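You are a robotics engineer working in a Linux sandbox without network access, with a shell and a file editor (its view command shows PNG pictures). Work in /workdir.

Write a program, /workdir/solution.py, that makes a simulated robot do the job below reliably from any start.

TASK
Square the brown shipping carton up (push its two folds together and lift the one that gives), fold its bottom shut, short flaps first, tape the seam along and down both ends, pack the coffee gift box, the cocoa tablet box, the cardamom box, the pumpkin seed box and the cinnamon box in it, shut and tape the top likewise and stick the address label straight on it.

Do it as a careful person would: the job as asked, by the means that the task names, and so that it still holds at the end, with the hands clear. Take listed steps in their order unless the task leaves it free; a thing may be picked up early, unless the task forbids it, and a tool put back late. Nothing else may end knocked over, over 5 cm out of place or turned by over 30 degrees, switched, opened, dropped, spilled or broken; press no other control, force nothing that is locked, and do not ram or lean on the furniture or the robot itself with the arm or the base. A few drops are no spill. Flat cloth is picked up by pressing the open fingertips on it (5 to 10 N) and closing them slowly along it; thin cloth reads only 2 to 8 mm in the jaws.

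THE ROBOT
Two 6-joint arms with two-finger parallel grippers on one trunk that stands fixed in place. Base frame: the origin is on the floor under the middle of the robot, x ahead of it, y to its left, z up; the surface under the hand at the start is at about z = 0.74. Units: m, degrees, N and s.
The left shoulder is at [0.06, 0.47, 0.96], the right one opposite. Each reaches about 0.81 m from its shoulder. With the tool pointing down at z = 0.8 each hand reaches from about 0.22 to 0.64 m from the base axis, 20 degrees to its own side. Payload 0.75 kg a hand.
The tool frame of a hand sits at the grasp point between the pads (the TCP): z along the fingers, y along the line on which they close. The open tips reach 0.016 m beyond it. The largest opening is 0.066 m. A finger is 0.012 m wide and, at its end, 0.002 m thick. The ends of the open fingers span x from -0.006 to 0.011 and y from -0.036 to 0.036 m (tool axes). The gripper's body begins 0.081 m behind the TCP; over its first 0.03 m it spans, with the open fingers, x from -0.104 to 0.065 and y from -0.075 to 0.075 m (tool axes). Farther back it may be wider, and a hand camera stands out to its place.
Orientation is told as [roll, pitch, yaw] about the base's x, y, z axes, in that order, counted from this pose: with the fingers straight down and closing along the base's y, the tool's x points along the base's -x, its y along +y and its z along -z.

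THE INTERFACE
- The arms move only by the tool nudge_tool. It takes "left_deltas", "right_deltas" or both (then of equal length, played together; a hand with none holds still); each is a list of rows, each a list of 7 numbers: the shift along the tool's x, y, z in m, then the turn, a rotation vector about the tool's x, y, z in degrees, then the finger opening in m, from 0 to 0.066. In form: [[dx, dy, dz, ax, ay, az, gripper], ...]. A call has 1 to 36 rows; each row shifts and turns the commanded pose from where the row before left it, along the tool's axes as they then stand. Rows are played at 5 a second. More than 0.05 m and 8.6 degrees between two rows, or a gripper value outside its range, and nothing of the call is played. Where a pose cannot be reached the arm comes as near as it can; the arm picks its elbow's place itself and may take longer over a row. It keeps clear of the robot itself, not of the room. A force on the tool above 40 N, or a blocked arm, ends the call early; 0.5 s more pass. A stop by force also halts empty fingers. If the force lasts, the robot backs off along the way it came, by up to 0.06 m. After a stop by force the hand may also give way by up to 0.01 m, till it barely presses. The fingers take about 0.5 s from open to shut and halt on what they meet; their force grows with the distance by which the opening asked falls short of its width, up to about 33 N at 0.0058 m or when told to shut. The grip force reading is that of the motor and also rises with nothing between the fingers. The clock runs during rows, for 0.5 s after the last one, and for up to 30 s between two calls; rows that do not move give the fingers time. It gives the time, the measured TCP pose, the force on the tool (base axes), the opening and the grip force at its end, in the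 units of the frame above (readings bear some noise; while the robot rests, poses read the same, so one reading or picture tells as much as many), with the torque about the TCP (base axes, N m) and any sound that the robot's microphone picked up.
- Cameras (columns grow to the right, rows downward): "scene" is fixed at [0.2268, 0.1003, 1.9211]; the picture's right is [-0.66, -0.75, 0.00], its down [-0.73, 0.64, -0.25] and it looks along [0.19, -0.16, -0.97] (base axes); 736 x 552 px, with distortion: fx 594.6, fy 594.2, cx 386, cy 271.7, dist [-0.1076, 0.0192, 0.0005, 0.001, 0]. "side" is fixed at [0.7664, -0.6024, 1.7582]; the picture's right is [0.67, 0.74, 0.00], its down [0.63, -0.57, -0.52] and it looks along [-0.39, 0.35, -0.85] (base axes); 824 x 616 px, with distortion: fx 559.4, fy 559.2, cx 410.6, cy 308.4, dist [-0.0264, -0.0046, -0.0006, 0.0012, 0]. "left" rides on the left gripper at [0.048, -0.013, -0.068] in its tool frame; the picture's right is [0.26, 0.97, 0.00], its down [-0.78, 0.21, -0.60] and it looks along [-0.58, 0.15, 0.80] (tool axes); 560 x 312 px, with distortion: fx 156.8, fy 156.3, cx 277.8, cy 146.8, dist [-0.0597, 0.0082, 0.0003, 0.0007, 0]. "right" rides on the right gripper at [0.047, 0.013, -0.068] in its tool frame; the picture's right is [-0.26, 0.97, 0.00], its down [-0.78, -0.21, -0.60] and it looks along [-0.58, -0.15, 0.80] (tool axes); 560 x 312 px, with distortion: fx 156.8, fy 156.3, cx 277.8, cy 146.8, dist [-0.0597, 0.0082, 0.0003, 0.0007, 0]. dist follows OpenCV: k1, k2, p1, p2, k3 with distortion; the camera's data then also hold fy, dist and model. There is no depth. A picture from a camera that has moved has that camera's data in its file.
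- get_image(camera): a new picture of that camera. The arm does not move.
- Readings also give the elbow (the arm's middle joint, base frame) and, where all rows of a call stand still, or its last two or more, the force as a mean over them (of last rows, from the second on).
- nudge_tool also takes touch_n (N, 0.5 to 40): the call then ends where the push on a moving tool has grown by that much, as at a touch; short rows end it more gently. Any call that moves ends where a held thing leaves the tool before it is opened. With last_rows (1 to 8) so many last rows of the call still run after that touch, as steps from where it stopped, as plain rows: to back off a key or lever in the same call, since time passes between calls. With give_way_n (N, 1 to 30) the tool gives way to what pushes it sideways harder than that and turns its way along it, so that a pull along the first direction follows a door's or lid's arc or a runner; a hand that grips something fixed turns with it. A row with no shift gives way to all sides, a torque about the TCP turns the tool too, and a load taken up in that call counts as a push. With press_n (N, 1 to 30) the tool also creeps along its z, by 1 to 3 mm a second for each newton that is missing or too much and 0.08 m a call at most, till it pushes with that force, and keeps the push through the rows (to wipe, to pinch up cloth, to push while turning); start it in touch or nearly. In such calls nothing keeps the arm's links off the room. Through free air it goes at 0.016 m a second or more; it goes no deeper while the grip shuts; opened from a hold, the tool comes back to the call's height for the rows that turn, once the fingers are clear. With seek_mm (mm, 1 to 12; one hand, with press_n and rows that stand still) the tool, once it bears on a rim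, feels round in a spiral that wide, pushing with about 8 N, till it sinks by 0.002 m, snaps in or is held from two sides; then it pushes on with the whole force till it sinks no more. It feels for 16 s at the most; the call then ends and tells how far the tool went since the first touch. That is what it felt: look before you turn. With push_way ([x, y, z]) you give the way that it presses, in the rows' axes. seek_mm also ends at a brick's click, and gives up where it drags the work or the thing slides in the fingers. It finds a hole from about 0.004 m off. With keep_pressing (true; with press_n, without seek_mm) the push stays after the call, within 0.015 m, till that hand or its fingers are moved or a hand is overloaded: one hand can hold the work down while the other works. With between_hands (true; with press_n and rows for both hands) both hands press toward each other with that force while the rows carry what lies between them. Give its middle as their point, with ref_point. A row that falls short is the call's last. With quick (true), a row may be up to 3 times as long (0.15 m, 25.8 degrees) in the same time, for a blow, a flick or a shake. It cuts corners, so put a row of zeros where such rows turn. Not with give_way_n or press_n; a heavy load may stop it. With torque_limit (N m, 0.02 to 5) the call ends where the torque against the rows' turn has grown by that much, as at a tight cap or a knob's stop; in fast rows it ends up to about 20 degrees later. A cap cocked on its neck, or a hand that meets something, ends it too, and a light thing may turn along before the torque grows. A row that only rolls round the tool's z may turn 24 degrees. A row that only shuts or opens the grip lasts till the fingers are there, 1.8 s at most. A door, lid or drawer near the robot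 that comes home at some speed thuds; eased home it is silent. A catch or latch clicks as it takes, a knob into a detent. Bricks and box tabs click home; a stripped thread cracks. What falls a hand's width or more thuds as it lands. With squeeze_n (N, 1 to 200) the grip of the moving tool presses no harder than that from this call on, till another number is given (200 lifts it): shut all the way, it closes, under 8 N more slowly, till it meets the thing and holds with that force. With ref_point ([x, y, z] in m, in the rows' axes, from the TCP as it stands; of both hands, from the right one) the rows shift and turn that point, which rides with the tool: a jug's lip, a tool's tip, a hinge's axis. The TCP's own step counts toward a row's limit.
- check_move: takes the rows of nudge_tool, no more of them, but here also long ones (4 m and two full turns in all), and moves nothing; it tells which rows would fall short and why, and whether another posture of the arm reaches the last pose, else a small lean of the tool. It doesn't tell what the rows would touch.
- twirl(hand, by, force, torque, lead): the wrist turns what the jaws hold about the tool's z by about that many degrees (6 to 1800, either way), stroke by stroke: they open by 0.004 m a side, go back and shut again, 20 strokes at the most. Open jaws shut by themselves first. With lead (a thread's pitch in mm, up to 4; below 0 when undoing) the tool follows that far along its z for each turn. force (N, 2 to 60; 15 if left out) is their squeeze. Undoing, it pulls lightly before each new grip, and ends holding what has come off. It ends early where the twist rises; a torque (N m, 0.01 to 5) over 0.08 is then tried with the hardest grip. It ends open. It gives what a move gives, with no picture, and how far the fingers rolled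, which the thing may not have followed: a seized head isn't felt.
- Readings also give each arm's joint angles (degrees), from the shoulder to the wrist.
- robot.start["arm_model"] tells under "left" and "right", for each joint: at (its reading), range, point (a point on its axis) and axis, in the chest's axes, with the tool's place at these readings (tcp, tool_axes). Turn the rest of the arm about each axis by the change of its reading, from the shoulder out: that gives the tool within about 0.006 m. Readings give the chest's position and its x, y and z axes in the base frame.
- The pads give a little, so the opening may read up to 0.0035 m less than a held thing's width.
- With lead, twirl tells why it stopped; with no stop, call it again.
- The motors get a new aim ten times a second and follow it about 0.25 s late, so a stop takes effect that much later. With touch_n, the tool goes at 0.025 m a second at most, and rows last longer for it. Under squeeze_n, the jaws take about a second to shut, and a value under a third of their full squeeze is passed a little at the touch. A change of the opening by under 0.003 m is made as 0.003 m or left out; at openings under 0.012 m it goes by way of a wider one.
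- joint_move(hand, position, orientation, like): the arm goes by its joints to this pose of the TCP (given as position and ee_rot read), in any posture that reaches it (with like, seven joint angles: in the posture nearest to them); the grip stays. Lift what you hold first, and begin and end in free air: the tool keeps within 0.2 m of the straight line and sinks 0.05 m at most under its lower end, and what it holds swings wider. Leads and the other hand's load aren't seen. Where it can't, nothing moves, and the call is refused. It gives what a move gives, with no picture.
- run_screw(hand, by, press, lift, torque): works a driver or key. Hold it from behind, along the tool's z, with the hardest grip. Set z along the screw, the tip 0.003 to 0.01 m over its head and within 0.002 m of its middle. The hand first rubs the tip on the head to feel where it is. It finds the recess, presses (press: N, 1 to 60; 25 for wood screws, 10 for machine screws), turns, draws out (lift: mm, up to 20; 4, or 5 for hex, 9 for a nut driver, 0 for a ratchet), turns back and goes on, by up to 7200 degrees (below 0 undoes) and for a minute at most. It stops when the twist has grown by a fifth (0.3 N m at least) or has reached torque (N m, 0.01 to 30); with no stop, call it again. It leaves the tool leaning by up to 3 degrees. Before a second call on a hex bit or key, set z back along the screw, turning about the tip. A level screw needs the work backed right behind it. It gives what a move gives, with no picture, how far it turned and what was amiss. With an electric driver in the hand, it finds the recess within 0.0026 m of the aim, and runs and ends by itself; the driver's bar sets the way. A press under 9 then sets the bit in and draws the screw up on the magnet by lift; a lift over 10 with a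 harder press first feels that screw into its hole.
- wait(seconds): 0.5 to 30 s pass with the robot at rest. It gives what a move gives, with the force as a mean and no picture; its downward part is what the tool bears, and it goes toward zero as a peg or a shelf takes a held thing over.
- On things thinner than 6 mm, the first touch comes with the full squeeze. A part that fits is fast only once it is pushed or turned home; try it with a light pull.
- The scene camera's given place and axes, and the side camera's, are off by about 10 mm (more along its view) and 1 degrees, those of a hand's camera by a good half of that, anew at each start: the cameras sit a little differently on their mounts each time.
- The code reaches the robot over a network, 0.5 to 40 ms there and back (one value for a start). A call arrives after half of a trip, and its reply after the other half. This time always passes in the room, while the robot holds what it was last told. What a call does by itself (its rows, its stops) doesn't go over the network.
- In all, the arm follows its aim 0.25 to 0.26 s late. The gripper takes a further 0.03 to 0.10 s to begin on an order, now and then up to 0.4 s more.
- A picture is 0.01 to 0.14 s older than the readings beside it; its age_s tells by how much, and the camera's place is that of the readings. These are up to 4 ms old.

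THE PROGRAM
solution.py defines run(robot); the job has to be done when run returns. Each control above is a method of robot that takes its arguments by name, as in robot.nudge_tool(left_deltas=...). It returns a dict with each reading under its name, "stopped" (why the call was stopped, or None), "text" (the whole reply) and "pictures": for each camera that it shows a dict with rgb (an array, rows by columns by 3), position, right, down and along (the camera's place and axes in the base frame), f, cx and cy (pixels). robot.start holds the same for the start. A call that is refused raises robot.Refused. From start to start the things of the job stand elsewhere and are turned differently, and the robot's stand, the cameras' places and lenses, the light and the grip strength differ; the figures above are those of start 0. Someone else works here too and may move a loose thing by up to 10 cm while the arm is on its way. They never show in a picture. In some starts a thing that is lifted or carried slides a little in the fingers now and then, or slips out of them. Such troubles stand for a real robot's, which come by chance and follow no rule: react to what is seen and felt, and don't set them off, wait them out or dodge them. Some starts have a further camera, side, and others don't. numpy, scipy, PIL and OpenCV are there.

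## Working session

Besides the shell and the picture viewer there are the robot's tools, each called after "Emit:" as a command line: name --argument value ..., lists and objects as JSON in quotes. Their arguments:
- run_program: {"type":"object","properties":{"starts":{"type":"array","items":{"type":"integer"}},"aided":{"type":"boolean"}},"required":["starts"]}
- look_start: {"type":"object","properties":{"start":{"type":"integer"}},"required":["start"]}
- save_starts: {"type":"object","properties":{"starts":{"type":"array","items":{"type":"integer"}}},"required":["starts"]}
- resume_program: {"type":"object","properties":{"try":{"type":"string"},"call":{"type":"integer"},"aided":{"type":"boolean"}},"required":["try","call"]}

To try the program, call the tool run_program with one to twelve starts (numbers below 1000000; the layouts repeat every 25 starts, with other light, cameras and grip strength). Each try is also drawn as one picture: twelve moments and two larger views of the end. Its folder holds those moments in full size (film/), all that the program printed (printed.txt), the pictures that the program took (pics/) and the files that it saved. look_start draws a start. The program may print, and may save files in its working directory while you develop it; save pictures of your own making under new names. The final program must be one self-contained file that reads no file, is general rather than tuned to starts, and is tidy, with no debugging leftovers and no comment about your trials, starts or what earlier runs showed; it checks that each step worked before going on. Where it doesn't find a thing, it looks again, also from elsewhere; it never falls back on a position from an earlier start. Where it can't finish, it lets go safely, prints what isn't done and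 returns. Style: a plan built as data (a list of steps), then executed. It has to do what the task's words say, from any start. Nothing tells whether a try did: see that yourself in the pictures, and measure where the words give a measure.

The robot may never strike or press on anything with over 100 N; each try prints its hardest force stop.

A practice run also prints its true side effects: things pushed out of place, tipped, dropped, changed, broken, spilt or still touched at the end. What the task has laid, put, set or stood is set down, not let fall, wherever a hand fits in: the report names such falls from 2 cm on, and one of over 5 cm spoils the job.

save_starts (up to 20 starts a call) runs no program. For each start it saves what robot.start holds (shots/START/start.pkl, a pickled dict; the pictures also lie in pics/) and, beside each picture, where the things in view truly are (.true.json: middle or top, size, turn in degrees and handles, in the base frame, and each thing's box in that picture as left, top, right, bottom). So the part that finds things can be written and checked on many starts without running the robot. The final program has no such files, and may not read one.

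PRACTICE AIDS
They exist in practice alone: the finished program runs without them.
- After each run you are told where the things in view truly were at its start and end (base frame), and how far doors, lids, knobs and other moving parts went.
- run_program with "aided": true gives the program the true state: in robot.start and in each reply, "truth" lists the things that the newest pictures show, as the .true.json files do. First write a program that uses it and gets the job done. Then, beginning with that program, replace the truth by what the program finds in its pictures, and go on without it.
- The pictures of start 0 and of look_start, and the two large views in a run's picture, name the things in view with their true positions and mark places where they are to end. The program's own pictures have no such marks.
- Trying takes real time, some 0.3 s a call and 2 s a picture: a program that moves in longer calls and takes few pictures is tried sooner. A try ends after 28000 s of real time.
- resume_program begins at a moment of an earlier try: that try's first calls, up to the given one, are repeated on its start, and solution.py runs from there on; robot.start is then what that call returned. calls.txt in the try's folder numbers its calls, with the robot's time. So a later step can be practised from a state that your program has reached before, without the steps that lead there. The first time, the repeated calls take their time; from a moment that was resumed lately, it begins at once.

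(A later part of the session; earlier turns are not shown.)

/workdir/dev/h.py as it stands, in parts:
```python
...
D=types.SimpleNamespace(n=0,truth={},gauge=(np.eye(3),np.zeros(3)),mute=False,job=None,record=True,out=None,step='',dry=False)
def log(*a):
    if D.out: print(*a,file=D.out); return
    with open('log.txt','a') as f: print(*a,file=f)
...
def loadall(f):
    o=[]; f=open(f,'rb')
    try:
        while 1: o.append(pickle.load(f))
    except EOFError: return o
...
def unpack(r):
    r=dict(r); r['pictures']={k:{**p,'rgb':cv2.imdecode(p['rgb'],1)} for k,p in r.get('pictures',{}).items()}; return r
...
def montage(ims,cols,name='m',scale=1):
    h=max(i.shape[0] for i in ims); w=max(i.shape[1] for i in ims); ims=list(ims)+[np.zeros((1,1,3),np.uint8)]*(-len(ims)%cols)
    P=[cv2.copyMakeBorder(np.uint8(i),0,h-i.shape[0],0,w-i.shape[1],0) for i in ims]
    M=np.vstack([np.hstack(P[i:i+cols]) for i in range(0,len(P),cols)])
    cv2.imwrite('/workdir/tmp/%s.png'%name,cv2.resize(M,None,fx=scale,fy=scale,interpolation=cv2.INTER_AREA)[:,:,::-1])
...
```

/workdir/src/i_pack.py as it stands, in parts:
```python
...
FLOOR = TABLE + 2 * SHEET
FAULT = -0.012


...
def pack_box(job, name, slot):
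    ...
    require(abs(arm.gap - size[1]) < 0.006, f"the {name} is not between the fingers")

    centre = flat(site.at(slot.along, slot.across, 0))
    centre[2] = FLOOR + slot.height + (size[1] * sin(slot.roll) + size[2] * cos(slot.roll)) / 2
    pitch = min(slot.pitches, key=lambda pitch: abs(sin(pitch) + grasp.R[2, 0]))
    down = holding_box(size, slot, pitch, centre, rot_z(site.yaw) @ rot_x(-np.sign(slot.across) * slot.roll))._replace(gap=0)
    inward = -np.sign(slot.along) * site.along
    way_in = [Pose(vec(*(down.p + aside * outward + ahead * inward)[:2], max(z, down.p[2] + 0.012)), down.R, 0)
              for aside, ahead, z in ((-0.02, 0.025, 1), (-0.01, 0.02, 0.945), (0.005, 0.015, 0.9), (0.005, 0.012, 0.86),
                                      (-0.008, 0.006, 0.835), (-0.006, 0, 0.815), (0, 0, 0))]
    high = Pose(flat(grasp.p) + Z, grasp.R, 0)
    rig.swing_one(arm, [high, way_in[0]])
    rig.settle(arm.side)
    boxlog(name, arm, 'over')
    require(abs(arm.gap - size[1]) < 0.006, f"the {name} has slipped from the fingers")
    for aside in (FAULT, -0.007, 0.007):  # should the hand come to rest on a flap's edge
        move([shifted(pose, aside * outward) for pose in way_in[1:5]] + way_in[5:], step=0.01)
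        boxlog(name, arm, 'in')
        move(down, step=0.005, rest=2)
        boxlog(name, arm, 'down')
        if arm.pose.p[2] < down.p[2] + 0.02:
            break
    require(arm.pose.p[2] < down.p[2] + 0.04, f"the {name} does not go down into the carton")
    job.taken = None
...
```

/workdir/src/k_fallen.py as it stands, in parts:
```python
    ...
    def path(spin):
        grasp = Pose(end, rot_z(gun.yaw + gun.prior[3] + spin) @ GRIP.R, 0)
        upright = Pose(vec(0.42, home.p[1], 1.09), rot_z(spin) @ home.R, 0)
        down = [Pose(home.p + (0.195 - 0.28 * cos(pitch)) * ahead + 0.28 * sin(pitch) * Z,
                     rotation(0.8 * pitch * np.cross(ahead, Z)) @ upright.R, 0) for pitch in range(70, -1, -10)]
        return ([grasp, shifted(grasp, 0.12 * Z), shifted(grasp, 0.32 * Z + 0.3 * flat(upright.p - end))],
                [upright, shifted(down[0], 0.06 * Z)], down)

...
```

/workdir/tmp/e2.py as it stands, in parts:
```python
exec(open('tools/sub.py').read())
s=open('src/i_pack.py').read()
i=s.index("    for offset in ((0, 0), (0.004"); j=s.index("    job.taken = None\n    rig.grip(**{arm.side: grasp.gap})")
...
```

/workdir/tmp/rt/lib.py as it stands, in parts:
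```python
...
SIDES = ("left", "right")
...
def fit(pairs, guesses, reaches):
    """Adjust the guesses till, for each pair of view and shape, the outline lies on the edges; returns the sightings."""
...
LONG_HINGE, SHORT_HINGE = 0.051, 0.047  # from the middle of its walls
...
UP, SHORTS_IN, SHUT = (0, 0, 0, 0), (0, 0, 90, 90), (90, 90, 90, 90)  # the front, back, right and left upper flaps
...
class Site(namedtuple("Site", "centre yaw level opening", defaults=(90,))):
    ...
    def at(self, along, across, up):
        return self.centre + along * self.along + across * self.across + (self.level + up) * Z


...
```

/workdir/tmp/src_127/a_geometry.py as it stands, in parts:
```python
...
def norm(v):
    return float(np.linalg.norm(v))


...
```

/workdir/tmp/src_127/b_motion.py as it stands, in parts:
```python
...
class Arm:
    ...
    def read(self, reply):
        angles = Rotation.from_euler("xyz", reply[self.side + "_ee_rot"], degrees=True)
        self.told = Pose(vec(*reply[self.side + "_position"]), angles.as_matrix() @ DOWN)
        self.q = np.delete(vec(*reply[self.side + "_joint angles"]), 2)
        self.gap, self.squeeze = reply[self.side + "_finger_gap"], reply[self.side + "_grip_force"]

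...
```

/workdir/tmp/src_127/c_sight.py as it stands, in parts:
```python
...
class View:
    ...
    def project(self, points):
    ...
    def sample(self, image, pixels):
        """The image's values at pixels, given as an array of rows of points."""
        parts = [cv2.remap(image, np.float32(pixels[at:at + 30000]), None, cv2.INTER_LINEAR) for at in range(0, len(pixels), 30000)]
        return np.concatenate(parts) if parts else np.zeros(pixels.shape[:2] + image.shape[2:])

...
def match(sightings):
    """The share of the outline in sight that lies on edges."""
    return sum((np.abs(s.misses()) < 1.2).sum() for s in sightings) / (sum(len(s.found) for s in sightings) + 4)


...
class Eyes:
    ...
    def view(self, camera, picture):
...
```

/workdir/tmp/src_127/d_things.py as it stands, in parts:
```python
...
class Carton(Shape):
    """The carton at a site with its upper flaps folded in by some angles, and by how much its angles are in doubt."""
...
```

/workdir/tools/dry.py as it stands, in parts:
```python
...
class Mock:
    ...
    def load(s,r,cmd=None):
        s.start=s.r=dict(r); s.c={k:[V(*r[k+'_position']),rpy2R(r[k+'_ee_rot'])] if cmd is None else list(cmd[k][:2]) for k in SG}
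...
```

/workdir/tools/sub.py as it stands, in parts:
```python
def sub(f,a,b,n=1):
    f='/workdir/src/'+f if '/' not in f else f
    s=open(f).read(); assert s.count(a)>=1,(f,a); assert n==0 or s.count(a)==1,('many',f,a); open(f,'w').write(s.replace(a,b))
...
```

```bash
cd /workdir; grep -E "^ +\w{4} (over|in|down|open) |STOP|TROUBLE" runs/129_start4007/log.txt | cut -c1-160
```

```text
   coff over 242 hand [ 6  0 14] tilt 23 at [-29 -18 243] yaw -3 lag [-1 -1  1] gap 0.0525
   coff in 243 hand [ 8  1 15] tilt 22 at [-54 -37  42] yaw -3 slid [-2  3] lag [1 0 0] gap 0.0525
   coff down 244 hand [ 8  1 14] tilt 22 at [-54 -37  31] yaw -3 slid [-2  3] lag [1 0 0] gap 0.0525
   coff open 245 hand [ 5  0 27] tilt 0 at [-56 -41  20] yaw -2 slid [-2  3] lag [ 1 -1  2] gap 0.0655
   coco over 261 hand [16  0  9] tilt 25 at [ 37 -20 250] yaw 1 lag [ 0 -1  7] gap 0.0518
   coco in 262 hand [14 -1 11] tilt 22 at [ 59 -43  42] yaw 0 slid [-1  0] lag [-1 -2  3] gap 0.0514
   coco down 263 hand [14 -1 11] tilt 23 at [ 58 -43  32] yaw 0 slid [-1  0] lag [-2 -3  5] gap 0.0514
   coco open 264 hand [13  1 24] tilt 0 at [ 56 -47  18] yaw 1 slid [-1  0] lag [-3 -3  4] gap 0.0655
   card over 285 hand [12  0  6] tilt 20 at [ 23  18 243] yaw -3 lag [0 0 0] gap 0.0444
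   card in 286 hand [10  0  5] tilt 20 at [45 34 37] yaw -1 slid [-2 -2] lag [0 0 2] gap 0.0444
   card down 287 hand [10  0  6] tilt 20 at [45 35 25] yaw -1 slid [-2 -2] lag [1 0 2] gap 0.0444
   card open 288 hand [11  1 16] tilt 0 at [45 39 15] yaw -1 slid [-2 -2] lag [1 1 1] gap 0.0622
   pump over 306 hand [ 4 -1 20] tilt 20 at [-27  21 238] yaw -1 lag [1 0 1] gap 0.047
   pump in 307 hand [ 6  0 20] tilt 20 at [-56  42  30] yaw -1 slid [-2 -2] lag [0 1 2] gap 0.047
   pump down 308 hand [ 6  0 20] tilt 21 at [-57  45  25] yaw -1 slid [-2 -1] lag [-1  4  9] gap 0.047
   pump open 309 hand [ 1  0 29] tilt 0 at [-55  49  16] yaw 0 slid [-2 -1] lag [-1  4  9] gap 0.064
   cinn over 327 hand [ 3 -2 21] tilt 17 at [-28  15 234] yaw 1 lag [ 0 -1 -1] gap 0.0381
   cinn in 328 hand [ 5 -1 21] tilt 16 at [-56  33  56] yaw 0 slid [-2 -2] lag [-2 -2  4] gap 0.0381
   cinn down 329 hand [ 5  0 21] tilt 17 at [-57  36  51] yaw 1 slid [-2 -2] lag [-2  1 10] gap 0.0381
   cinn open 330 hand [ 3 -2 26] tilt 0 at [-57  39  46] yaw 1 slid [-2 -2] lag [-2  1 10] gap 0.0562
```

```bash
cd /workdir; cat > tmp/e3.py <<'E'
exec(open('tools/sub.py').read())
sub('i_pack.py',"FAULT = -0.012\n","")
sub('i_pack.py',"for aside in (FAULT, -0.007, 0.007):  # should the hand come to rest on a flap's edge","for aside in (0, -0.008, 0.008):  # anew if the hand comes to rest on a flap's edge")
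sub('i_pack.py',"((-0.02, 0.025, 1), (-0.01, 0.02, 0.945), (0.005, 0.015, 0.9), (0.005, 0.012, 0.86),\n                                      (-0.008, 0.006, 0.835),","((-0.02, 0.025, 1), (-0.014, 0.02, 0.945), (0, 0.015, 0.9), (0, 0.012, 0.86),\n                                      (-0.012, 0.006, 0.835),")
E
python tmp/e3.py; sed -n 100,140p src/i_pack.py; cat src/h_tape.py
```

```text
    move(shifted(grasp, 0.05 * Z, 0), step=0.012)
    boxlog(name, arm, 'lifted')
    require(abs(arm.gap - size[1]) < 0.006, f"the {name} is not between the fingers")

    centre = flat(site.at(slot.along, slot.across, 0))
    centre[2] = FLOOR + slot.height + (size[1] * sin(slot.roll) + size[2] * cos(slot.roll)) / 2
    pitch = min(slot.pitches, key=lambda pitch: abs(sin(pitch) + grasp.R[2, 0]))
    down = holding_box(size, slot, pitch, centre, rot_z(site.yaw) @ rot_x(-np.sign(slot.across) * slot.roll))._replace(gap=0)
    inward = -np.sign(slot.along) * site.along
    way_in = [Pose(vec(*(down.p + aside * outward + ahead * inward)[:2], max(z, down.p[2] + 0.012)), down.R, 0)
              for aside, ahead, z in ((-0.02, 0.025, 1), (-0.014, 0.02, 0.945), (0, 0.015, 0.9), (0, 0.012, 0.86),
                                      (-0.012, 0.006, 0.835), (-0.006, 0, 0.815), (0, 0, 0))]
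    high = Pose(flat(grasp.p) + Z, grasp.R, 0)
    rig.swing_one(arm, [high, way_in[0]])
    rig.settle(arm.side)
    boxlog(name, arm, 'over')
    require(abs(arm.gap - size[1]) < 0.006, f"the {name} has slipped from the fingers")
    for aside in (0, -0.008, 0.008):  # anew if the hand comes to rest on a flap's edge
        move([shifted(pose, aside * outward) for pose in way_in[1:5]] + way_in[5:], step=0.01)
        boxlog(name, arm, 'in')
        move(down, step=0.005, rest=2)
        boxlog(name, arm, 'down')
        if arm.pose.p[2] < down.p[2] + 0.02:
            break
    require(arm.pose.p[2] < down.p[2] + 0.04, f"the {name} does not go down into the carton")
    job.taken = None
    rig.grip(**{arm.side: grasp.gap})
    boxlog(name, arm, 'open')
    move([pose._replace(gap=grasp.gap) for pose in way_in[::-1]], step=0.012)
    boxlog(name, arm, 'out')
    arm.trim[:] = 0
    rig.swing_one(arm, [high, PARKED])
    view = job.glance(UP)
    require(view, "the carton is not where it was")
    require(name not in job.update(view), f"the {name} is not in the carton")
    del job.loose[name]


def fold_top_short_flaps(job, along):
    """Fold both short flaps in, wedge them with the right hand's open fingers, and shut the back flap on them with the left."""
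    rig, site = job.rig, job.site


# --------------------------------------------------------------------------- the tape gun

GRIP = Pose(vec(0.045, 0, 0), DOWN @ rot_z(180))  # the tool on the gun's handle
ROLLER, ROLLER_RADIUS = vec(0.2293, -0.031, 0), 0.0173
OVER_FLAPS = 1.06  # at this height the roller passes over standing flaps
STIFFNESS = 500  # of the arm that holds the gun, in N/m
END, TOP = vec(LENGTH / 2, LONG_HINGE) + SHEET / 2 + ROLLER_RADIUS  # where the roller's axis runs
TWIST = vec(0.001, 0, 0, 0, 0, 2.5)  # a small shift and turn of the gun in the fingers
DRAWN_OUT = vec(0.004, 0, 0, 0, 0, 0)  # of them by the pull of the tape
HANGING_HIGH, HANGING_LOW = Posture((20, 0, 65, 0, 25, 0), 0), Posture((20, 0, 118, 0, -28, 0), 0)


def on_gun(arm, gun):
    """The pose in which to take the lying gun, as near to its direction as the wrist rolls."""
    point = gun.centre + GRIP.p[0] * heading(gun.yaw) + (GUN_LEVEL - 0.002) * Z
    poses = (Pose(point, rot_z(gun.yaw - turn) @ GRIP.R, 0.055) for turn in range(360))
    return next(pose for pose in poses if -167 < arm.joints_for(arm.eased(pose))[5] < 0)


def rolling_up(arm, grasp):
    """Poses that stand the gun up on its roller, since held level it would twist out of the fingers."""
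    yaw, foot, poses, pitch = yaw_of(grasp.R[:, 0]), vec(0.193, -0.036, -0.029), [], 0
    for roll, least in ((0, 12), (6, 24), (16, 34), (30, 42), (45, 48), (60, 52), (75, 56), (90, 60)):
        for pitch in range(max(pitch, least), 90):
            axes = rot_z(yaw) @ rot_y(pitch) @ rot_x(roll)
            drawn = foot[0] * (1 - cos(pitch)) + (grasp.p[0] - 0.4) * ramp(roll, 0, 30)
            pose = Pose(grasp.p + (rot_z(yaw) - axes) @ foot - drawn * heading(yaw), axes @ GRIP.R, 0)
            if -171 < arm.joints_for(pose, vec(0, 0, 0, 45, 90, -170))[5] < 0:
                break
        poses.append(pose)
    return poses


def with_roller_at(point, yaw, pitch, slip=(0,) * 6):
    """The tool's pose with the roller at the point and the handle rising from it toward yaw."""
    axes = rot_z(yaw + 180) @ rot_x(90) @ rot_z(-pitch)
    return Pose(point - axes @ (ROLLER - GRIP.p + slip[:3]), axes @ rotation(slip[3:]).T @ GRIP.R, 0)


def roller_of(tool):
    return tool.p + tool.R @ GRIP.R.T @ (ROLLER - GRIP.p)


def holds_gun(arm):
    return 0.017 < arm.gap < 0.028


def take_gun(job):
    rig, arm = job.rig, job.rig.right
    job.hover_over("tape gun", arm, partial(on_gun, arm), 0.07)
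    grasp = on_gun(arm, job.loose["tape gun"])
    rig.move(right=backed(grasp, 0.033), step=0.012)
    rig.move(right=grasp, step=0.008)
    rig.settle("right")
    rig.grip(right=0)
    inhand('shut')
    require(holds_gun(arm), "the gun's handle is not between the fingers")
    rising = rolling_up(arm, grasp)
    rig.move(right=rising, step=0.012, turn=4)
    job.taken, job.gun_place = Taken(arm, "tape gun", grasp), job.gun_place or grasp
    inhand('rolled')
    rig.move(right=shifted(rising[-1], 0.07 * Z))
    rig.settle("right")
    inhand('up')
    require(holds_gun(arm), "the tape gun has slipped from the fingers")
    rig.move(right=with_roller_at(vec(0.48, -0.4, 1), 165, 75), step=0.02, turn=5)
    rig.move(right=HANGING_HIGH, step=0.02, turn=5, by_joints=True)
    inhand('high')
    rig.leap(arm, HANGING_LOW)
    rig.settle("right")
    inhand('low')
    require(holds_gun(arm), "the tape gun has slipped from the fingers")


def held_gun(tool, *slip):
    axes = tool.R @ GRIP.R.T @ rotation(slip[3:])
    return placed(GUN_TAPE, tool.p + axes @ (slip[:3] - GRIP.p), axes)


class Stroke:
    """Leads the roller over the carton. A stage is a place along and up, the gun's pitch, a push along the seam and a weight."""

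    def __init__(self, job):
        self.job, self.rig, self.arm = job, job.rig, job.rig.right
        self.slip = vec(-0.005, 0, 0, 0, 3, 0)  # how the gun is shifted and turned in the fingers
        self.high = 0  # how far the arm runs above its goal

    def look(self):
        """Measure the slip from above and from the left hand."""
        gun = Shape(partial(held_gun, self.arm.pose), ("tape", "not tape"), self.slip, (0.004, 0.003, 0.004, 1, 5, 2))
        views = self.job.glance(), self.job.eyes.look("left")
        require(views[0], "the carton is not where it was")
        sightings = fit([(view, gun) for view in views], [gun], (24, 12, 5, 3))
        inhand('measured %s %s' % (mm((rotation(gun.value[3:]) @ (gun.value[:3] - GRIP.p + ROLLER)) @ GRIP.R), ['%.2f' % match([s]) for s in sightings]))
        require(match(sightings) > 0.2, "the tape gun does not hang as it should")
        self.slip = gun.value

    def pose(self, along, up, pitch, push=0, weight=0):
        force, loose = vec(push, -weight), vec(-sin(pitch + 9), cos(pitch + 9))  # the handle gives this way in the fingers
        bend, site = force @ loose / 280, self.job.site
        along, up = vec(along, up - self.high) + force / STIFFNESS + bend * loose
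        aside = 0.0004 * abs(push) - 0.0008 * max(weight, 0) + 0.001 + 0.003 * ramp(along, 0.1, 0.14)  # the arm gives sideways too
        return with_roller_at(site.at(along, aside, up), site.yaw, pitch - np.degrees(bend / 0.187), self.slip)

    def fly(self, *stages):
        self.rig.move(right=[self.pose(*stage) for stage in stages], step=0.012)

    def roll(self, *stages):
        """Go slowly through the stages; returns what was heard."""
        del self.rig.sounds[:]
        self.rig.move(right=[self.pose(*stage) for stage in stages], step=0.004, turn=3, rest=0)
        rolled('', stages[-1])
        return self.rig.sounds

    def lay(self, stage):
        """Roll along the top, and bear down harder till tape is heard to come off; returns whether it is."""
        for _ in range(4):
            heard = self.roll(stage)
            if self.arm.lag[2] > 0.024:  # the gun has slid out of the fingers a little
                self.slip = self.slip + 2 * DRAWN_OUT
            if "rip" in heard:
                return True
            self.high += 0.004
        return False

    def twist(self, weak, firm):
        """Allow for so many twists of the gun in a weak grip and in a firm one."""
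        self.slip = self.slip + TWIST * np.interp(self.arm.squeeze, (18, 33), (weak, firm))

    def bear(self, stage, force):
        """Roll along a wall; returns whether tape is heard to come off.

        The gun twists away in the fingers, so the hand turns after it till then, or till the arm feels the force."""
        way = np.sign(stage[3])
        for _ in range(6):
            if "rip" in self.roll(stage) or -way * self.arm.lag @ self.job.site.along > force / STIFFNESS or abs(self.slip[5]) > 33:
                break
            self.twist(way, way)
        return "rip" in self.rig.sounds


def tape_far_end(job):
    """Roll the tape up the far end and over the edge."""
    stroke = job.stroke = Stroke(job)
    stroke.fly((-0.18, 0.1, 85))
    job.rig.settle("right")
    stroke.look()
    stroke.fly((-END - 0.035, 0.015, 85), (-END - 0.008, 0.02, 85))
    hanging, caught = stroke.slip, []
    stroke.twist(3.5, 0)
    for up, pitch in ((0.02, 84), (0.038, 83), (0.056, 82)):
        stroke.high = stroke.arm.lag[2]
        caught.append(stroke.bear((-END, up, pitch, 10), 5.5))
    require(any(caught), "the tape has not caught on the carton")
    stroke.slip = hanging
    stuck = "rip" in stroke.roll((-END, 0.058, 82, 1), (-END + 0.003, TOP + 0.015, 83), (-0.116, TOP + 0.02, 83))
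    stroke.slip = hanging + DRAWN_OUT
    stroke.look()
    stroke.high = 0
    (stroke.roll if stuck else stroke.lay)((-0.116, TOP, 80, 0, 6))
    require(stroke.lay((-0.09, TOP, 76, 0.5, 5)), "the tape has not caught on the flaps")


def beside_seam(site, up):
    return tips_at(site.at(0.02, 0.066, LONG_HINGE + up), aim(-Z - 0.75 * site.across - 0.7 * site.along, y=site.across), 0)


def tape_seam(job):
    """Make way with the left hand, and roll the tape along the seam."""
    rig, site, stroke = job.rig, job.site, job.stroke
    rig.move(left=shifted(rig.left.goal, 0.065 * Z), step=0.008)
    rig.move(left=[on_seam(site, 0.04, 0.03, 0.066, 0, 32, 20), beside_seam(site, 0.04)])
    rig.move(left=beside_seam(site, -0.019), step=0.008)
    for along, pitch in zip(np.linspace(-0.06, 0.095, 6), np.linspace(69, 34, 6)):
        require(stroke.lay((along, TOP, pitch, 1.5, 4)), "the tape does not stick along the seam")
    job.glance()


def tape_near_end(job):
    """Roll the tape over the edge and down the near end, and cut it."""
    stroke = job.stroke
    stroke.roll((0.12, TOP, 33, 2.5, 3), (END, TOP, 32, 3), (END + 0.006, TOP - 0.01, 30, 2))
    stroke.high = stroke.arm.lag[2]
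    stroke.roll((END, 0.038, 30, -5.5, 1))
    stroke.twist(-6, -2.5)
    for up in (0.038, 0.022, 0.006):
        stroke.bear((END, up, 30, -5.5, 1), 4.3)
    cut = any("snap" in stroke.roll((END + out, up, pitch, -3, -1))  # the blade cuts only a taut tape
              for out, up, pitch in ((0, 0.018, 38), (0, 0.015, 46), (0, 0.012, 52), (0, 0.009, 58), (0.01, 0.004, 62),
                                     (0.025, 0, 66), (0.04, -0.004, 66), (0.055, -0.008, 66)))
    stroke.fly((END + 0.045, 0.012, 60), (END + 0.045, 0.11, 60))
    job.rig.move(left=backed(beside_seam(job.site, 0.02), 0.08))
    require(cut or "snap" in job.rig.sounds, "the tape has not been cut")


def put_gun_back(job):
    """Lay the gun down where it was taken; if it slips out on the way, it is left to be retrieved."""
    rig, arm, site = job.rig, job.rig.right, job.site
    rig.swing(left=PARKED)
    if arm.q[4] < 0:
        rig.move(right=with_roller_at(flat(site.at(-0.03, -0.12, 0)) + OVER_FLAPS * Z, site.yaw, 80), step=0.02, turn=5)
        rig.move(right=HANGING_LOW, step=0.02, turn=5, by_joints=True)
        rig.leap(arm, HANGING_HIGH)
    laid = shifted(job.gun_place, 0.002 * Z - 0.012 * job.gun_place.R[:, 0], 0)  # taping draws the gun out of the fingers
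    rising = rolling_up(arm, laid)
    rig.move(right=[with_roller_at(vec(0.48, -0.4, 1), 165, 75), shifted(rising[-1], 0.07 * Z)], step=0.02, turn=5)
    rig.settle("right")
    inhand('over')
    if holds_gun(arm):
        rig.move(right=rising[::-1] + [laid], step=0.012, turn=4)
        inhand('laid')
        job.gun_place = None if holds_gun(arm) else job.gun_place
        rig.grip(right=0.055)
        rig.move(right=backed(arm.goal, 0.12), step=0.015)
    job.taken = None
    arm.trim[:] = 0
    rig.swing(right=PARKED)


def taped(view, site, middles):
    """Whether the seam's line differs in colour from the card beside it at all those points, as tape does even where it shines."""
    lanes = np.array(middles)[:, None] + np.outer((-0.016, -0.005, 0.005, 0.016, -0.055, 0.055), site.across)
    colours = view.sample(view.colours, view.project(lanes.reshape(-1, 3)).reshape(len(lanes), -1, 2))
    contrast = np.linalg.norm(colours[:, :4].mean(1) - colours[:, 4:].mean(1), axis=1)
    log('   orange', contrast.round(2))
    keep(view)
    return contrast.min() > 0.045


def end_taped(view, site, way):
    carton = Carton(site, SHUT, 0, 0)
    fit([(view, carton)], [carton], (6, 3))
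    return taped(view, carton.site, [carton.site.at(way * (LENGTH + SHEET) / 2, 0, up) for up in (0.038, 0.028, 0.017, 0.004)])


def check_tape(job):
    """Look at the seam from above, and at either end of it from a hand."""
    view, site = job.glance(), job.site
    require(view and taped(view, site, [site.at(along, 0, LONG_HINGE) for along in np.linspace(-0.11, 0.11, 12)]),
            "the seam is not taped all along")
    job.rig.swing(*(Pose(site.at(way * 0.22, way * 0.13, 0.09), rot_z(site.yaw + 52 + way * 90) @ DOWN, OPEN) for way in (1, -1)))
    tails = [end_taped(job.eyes.look(side), site, way) for side, way in zip(SIDES, (1, -1))]
    job.rig.swing(PARKED, PARKED)
    require(all(tails), "the tape does not run down both ends")
```

```bash
cd /workdir; cat > tmp/orange.py <<'E'
import glob,re
import numpy as np
S=[];E=[]
for f in sorted(glob.glob('runs/1[12][0-9]_start*/log.txt')):
    for l in open(f):
        m=re.match(r'\s+orange \[(.*)\]',l)
        if m:
            v=np.array(m[1].split(),float); (S if len(v)==12 else E).append((v.min(),f.split('/')[1],v))
for A in(S,E):
    print(len(A),np.percentile([a[0] for a in A],[2,10,50,90]))
    for a in sorted(A,key=lambda a:a[0])[:14]: print('  ',a[1],a[2])
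E
python tmp/orange.py; cat tmp/ev_tape2.py | head -40; ls runs/127_start4001 | head -30
```

```text
116 [0.043 0.125 0.18  0.66 ]
   121_start3015 [0.19 0.18 0.18 0.17 0.17 0.16 0.14 0.14 0.12 0.09 0.06 0.03]
   121_start3015 [0.19 0.19 0.19 0.18 0.17 0.16 0.15 0.14 0.13 0.1  0.07 0.04]
   121_start3015 [0.19 0.18 0.19 0.18 0.18 0.17 0.16 0.15 0.13 0.11 0.08 0.04]
   121_start3015 [0.19 0.19 0.18 0.18 0.18 0.17 0.16 0.14 0.13 0.11 0.07 0.05]
   127_start4001 [0.57 0.51 0.48 0.43 0.37 0.33 0.27 0.2  0.13 0.08 0.06 0.07]
   121_start3015 [0.21 0.2  0.2  0.2  0.2  0.19 0.17 0.16 0.15 0.13 0.11 0.09]
   116_start22 [0.16 0.16 0.15 0.16 0.16 0.15 0.15 0.14 0.13 0.13 0.12 0.1 ]
   116_start22 [0.15 0.15 0.15 0.15 0.15 0.14 0.14 0.14 0.13 0.12 0.11 0.1 ]
   111_start6 [0.17 0.17 0.17 0.17 0.17 0.17 0.17 0.17 0.16 0.15 0.14 0.12]
   118_start1011 [0.17 0.16 0.16 0.16 0.15 0.16 0.15 0.15 0.15 0.14 0.14 0.12]
   118_start1012 [0.15 0.15 0.15 0.15 0.15 0.14 0.14 0.14 0.14 0.13 0.13 0.12]
   118_start1012 [0.15 0.15 0.14 0.15 0.15 0.15 0.14 0.14 0.13 0.13 0.13 0.12]
   111_start6 [0.18 0.17 0.18 0.18 0.18 0.18 0.18 0.17 0.16 0.16 0.14 0.13]
   118_start1011 [0.17 0.17 0.16 0.16 0.15 0.16 0.16 0.15 0.15 0.14 0.14 0.13]
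224 [0.1046 0.13   0.26   0.64  ]
   117_start1 [0.   0.01 0.01 0.16]
   118_start1012 [0.09 0.12 0.11 0.13]
   120_start2019 [0.09 0.16 0.16 0.17]
   121_start3004 [0.09 0.1  0.11 0.11]
   116_start17 [0.1  0.14 0.14 0.15]
   111_start24 [0.11 0.12 0.12 0.13]
   111_start3 [0.11 0.15 0.14 0.16]
   112_start12 [0.11 0.11 0.12 0.13]
   114_start19 [0.11 0.17 0.17 0.18]
   116_start20 [0.11 0.12 0.12 0.13]
   118_start1024 [0.11 0.14 0.15 0.16]
   121_start3020 [0.11 0.11 0.12 0.13]
   114_start11 [0.3  0.3  0.29 0.12]
   116_start22 [0.12 0.14 0.12 0.14]
exec(open('/workdir/dev/h.py').read())
D.record=False; D.out=sys.stdout
if not os.path.exists('tmp/tape_cases2.pkl'):
    cases=[]
    for d in sorted(glob.glob('runs/11[2-9]_*')+glob.glob('runs/12*')):
        if not os.path.exists(d+'/marks.pkl'): continue
        run=os.path.basename(d); M=loadall(d+'/marks.pkl'); RR=loadall(d+'/replies.pkl'); R={n:(k,r) for n,k,r in RR}
        for a,b in zip(M,M[1:]):
            if a[1]!='check_tape': continue
            ims=[n for n in range(a[0]+1,b[0]+1) if R[n][0]=='get_image']
            rd=lambda n:{k:v for k,v in R[n-1][1].items() if k not in('truth','pictures')}
            cases.append((run,a[0],b[3],rd(ims[0]),rd(ims[1]) if len(ims)>1 else None,[R[n][1]['pictures'] for n in ims]))
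    pickle.dump(cases,open('tmp/tape_cases2.pkl','wb'))
def diffs(view,site,middles,lanes=(-0.016,-0.005,0.005,0.016,-0.055,0.055)):
    L=np.array(middles)[:,None]+np.outer(lanes,site.across)
    c=view.sample(view.colours,view.project(L.reshape(-1,3)).reshape(len(L),-1,2))
    return c[:,:4].mean(1)-c[:,4:].mean(1)
W=vec(1,1,.6); O=[]
for run,n,blob,r0,r1,P in pickle.load(open('tmp/tape_cases2.pkl','rb')):
    job,_,_=pickle.loads(blob); site=job.site
    if 'left_position' not in r0: continue
    for arm in job.rig.arms.values(): arm.read(r0)
    v=job.eyes.view('scene',unpack({'pictures':P[0]})['pictures']['scene'])
    mid=[site.at(a,0,LONG_HINGE) for a in np.linspace(-.11,.11,12)]
    d=diffs(v,site,mid); m=np.linalg.norm(d*W,axis=1)
    neg=np.linalg.norm(diffs(v,site,mid,(.04,.046,.052,.058,-.055,.07))*W,axis=1)
    o=[m.min(),neg.min(),np.median(neg)]
    if r1 and len(P)==3:
        for arm in job.rig.arms.values(): arm.read(r1)
        for side,way,p in zip(SIDES,(1,-1),P[1:]):
            v=job.eyes.view(side,unpack({'pictures':p})['pictures'][side]); c=Carton(job.site,SHUT,0,0); fit([(v,c)],[c],(6,3))
            f=lambda ups:np.linalg.norm(diffs(v,c.site,[c.site.at(way*(LENGTH+SHEET)/2,0,up) for up in ups])*W,axis=1)
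            o+=[f((.038,.028,.017,.004)).min(),f((-.03,)).min()]
        O.append(o)
    if o[0]<.2 or min(o[3::2]+[1])<.2: print(run,n,np.round(o,2),d[m.argmin()].round(2))
O=np.array(O); print(len(O)); print(np.median(O,0).round(2),O.min(0).round(2),O.max(0).round(2),sep='\n')
calls.txt
film
film.png
fit047.jpg
fit062.jpg
fit076.jpg
fit092.jpg
fit104.jpg
fit116.jpg
fit122.jpg
fit138.jpg
fit145.jpg
fit158.jpg
fit181.jpg
fit198.jpg
fit212.jpg
fit224.jpg
fit230.jpg
fit245.jpg
fit251.jpg
fit266.jpg
fit272.jpg
fit286.jpg
fit291.jpg
fit306.jpg
fit310.jpg
fit325.jpg
fit337.jpg
fit352.jpg
fit364.jpg
```

```bash
cd /workdir; cat > tmp/ev_tape3.py <<'E'
exec(open('/workdir/dev/h.py').read())
D.record=False; D.out=sys.stdout
if not os.path.exists('tmp/tape_cases3.pkl'):
    cases=[]
    for d in sorted(glob.glob('runs/121_*')+glob.glob('runs/127_*')+glob.glob('runs/118_*')):
        if not os.path.exists(d+'/marks.pkl'): continue
        run=os.path.basename(d); M=loadall(d+'/marks.pkl'); RR=loadall(d+'/replies.pkl'); R={n:(k,r) for n,k,r in RR}
        for a,b in zip(M,M[1:]):
            if a[1]!='check_tape': continue
            ims=[n for n in range(a[0]+1,b[0]+1) if R[n][0]=='get_image']
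            rd=lambda n:{k:v for k,v in R[n-1][1].items() if k not in('truth','pictures')}
            if len(ims)==3: cases.append((run,a[0],b[3],rd(ims[0]),rd(ims[1]),[R[n][1]['pictures'] for n in ims]))
    pickle.dump(cases,open('tmp/tape_cases3.pkl','wb'))
def con(view,site,middles,lanes=(-0.016,-0.005,0.005,0.016,-0.055,0.055)):
    L=np.array(middles)[:,None]+np.outer(lanes,site.across)
    c=view.sample(view.colours,view.project(L.reshape(-1,3)).reshape(len(L),-1,2))
    return np.linalg.norm(c[:,:4].mean(1)-c[:,4:].mean(1),axis=1)
O=[];ims=[]
for run,n,blob,r0,r1,P in pickle.load(open('tmp/tape_cases3.pkl','rb')):
    job,_,_=pickle.loads(blob); site=job.site
    if 'left_position' not in r0: continue
    for arm in job.rig.arms.values(): arm.read(r0)
    v=job.eyes.view('scene',unpack({'pictures':P[0]})['pictures']['scene'])
    A=np.linspace(-.11,.11,12)
    s=con(v,site,[site.at(a,0,LONG_HINGE) for a in A]); H=[];N=[]
    for arm in job.rig.arms.values(): arm.read(r1)
    for side,way,p in zip(SIDES,(1,-1),P[1:]):
        v=job.eyes.view(side,unpack({'pictures':p})['pictures'][side]); c=Carton(job.site,SHUT,0,0); fit([(v,c)],[c],(6,3))
        mid=[c.site.at(a,0,LONG_HINGE) for a in (A[6:] if way>0 else A[:6])]
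        H.insert(0,con(v,c.site,mid)); N.insert(0,con(v,c.site,mid,(.04,.046,.052,.058,-.055,.07)))
        if run=='127_start4001': ims.append(v.rgb)
    H=np.concatenate(H);N=np.concatenate(N)
    O.append((s.min(),H.min(),np.maximum(s,H).min(),np.median(N),N.min()))
    if s.min()<.12: print(run,s.round(2),H.round(2),sep='\n  ')
O=np.array(O); print(len(O)); print(np.median(O,0).round(2),O.min(0).round(2),O.max(0).round(2),sep='\n'); montage(ims,2)
E
time python tmp/ev_tape3.py
```

```text
127_start4001
  [0.57 0.51 0.48 0.43 0.37 0.33 0.27 0.2  0.13 0.08 0.06 0.07]
  [0.62 0.55 0.57 0.58 0.6  0.67 0.61 0.62 0.62 0.61 0.63 0.66]
56
[0.66 0.51 0.66 0.02 0.01]
[0.06 0.43 0.49 0.01 0.  ]
[0.71 0.59 0.71 0.04 0.02]
real	1m13.428s
user	0m47.123s
sys	0m18.743s
```

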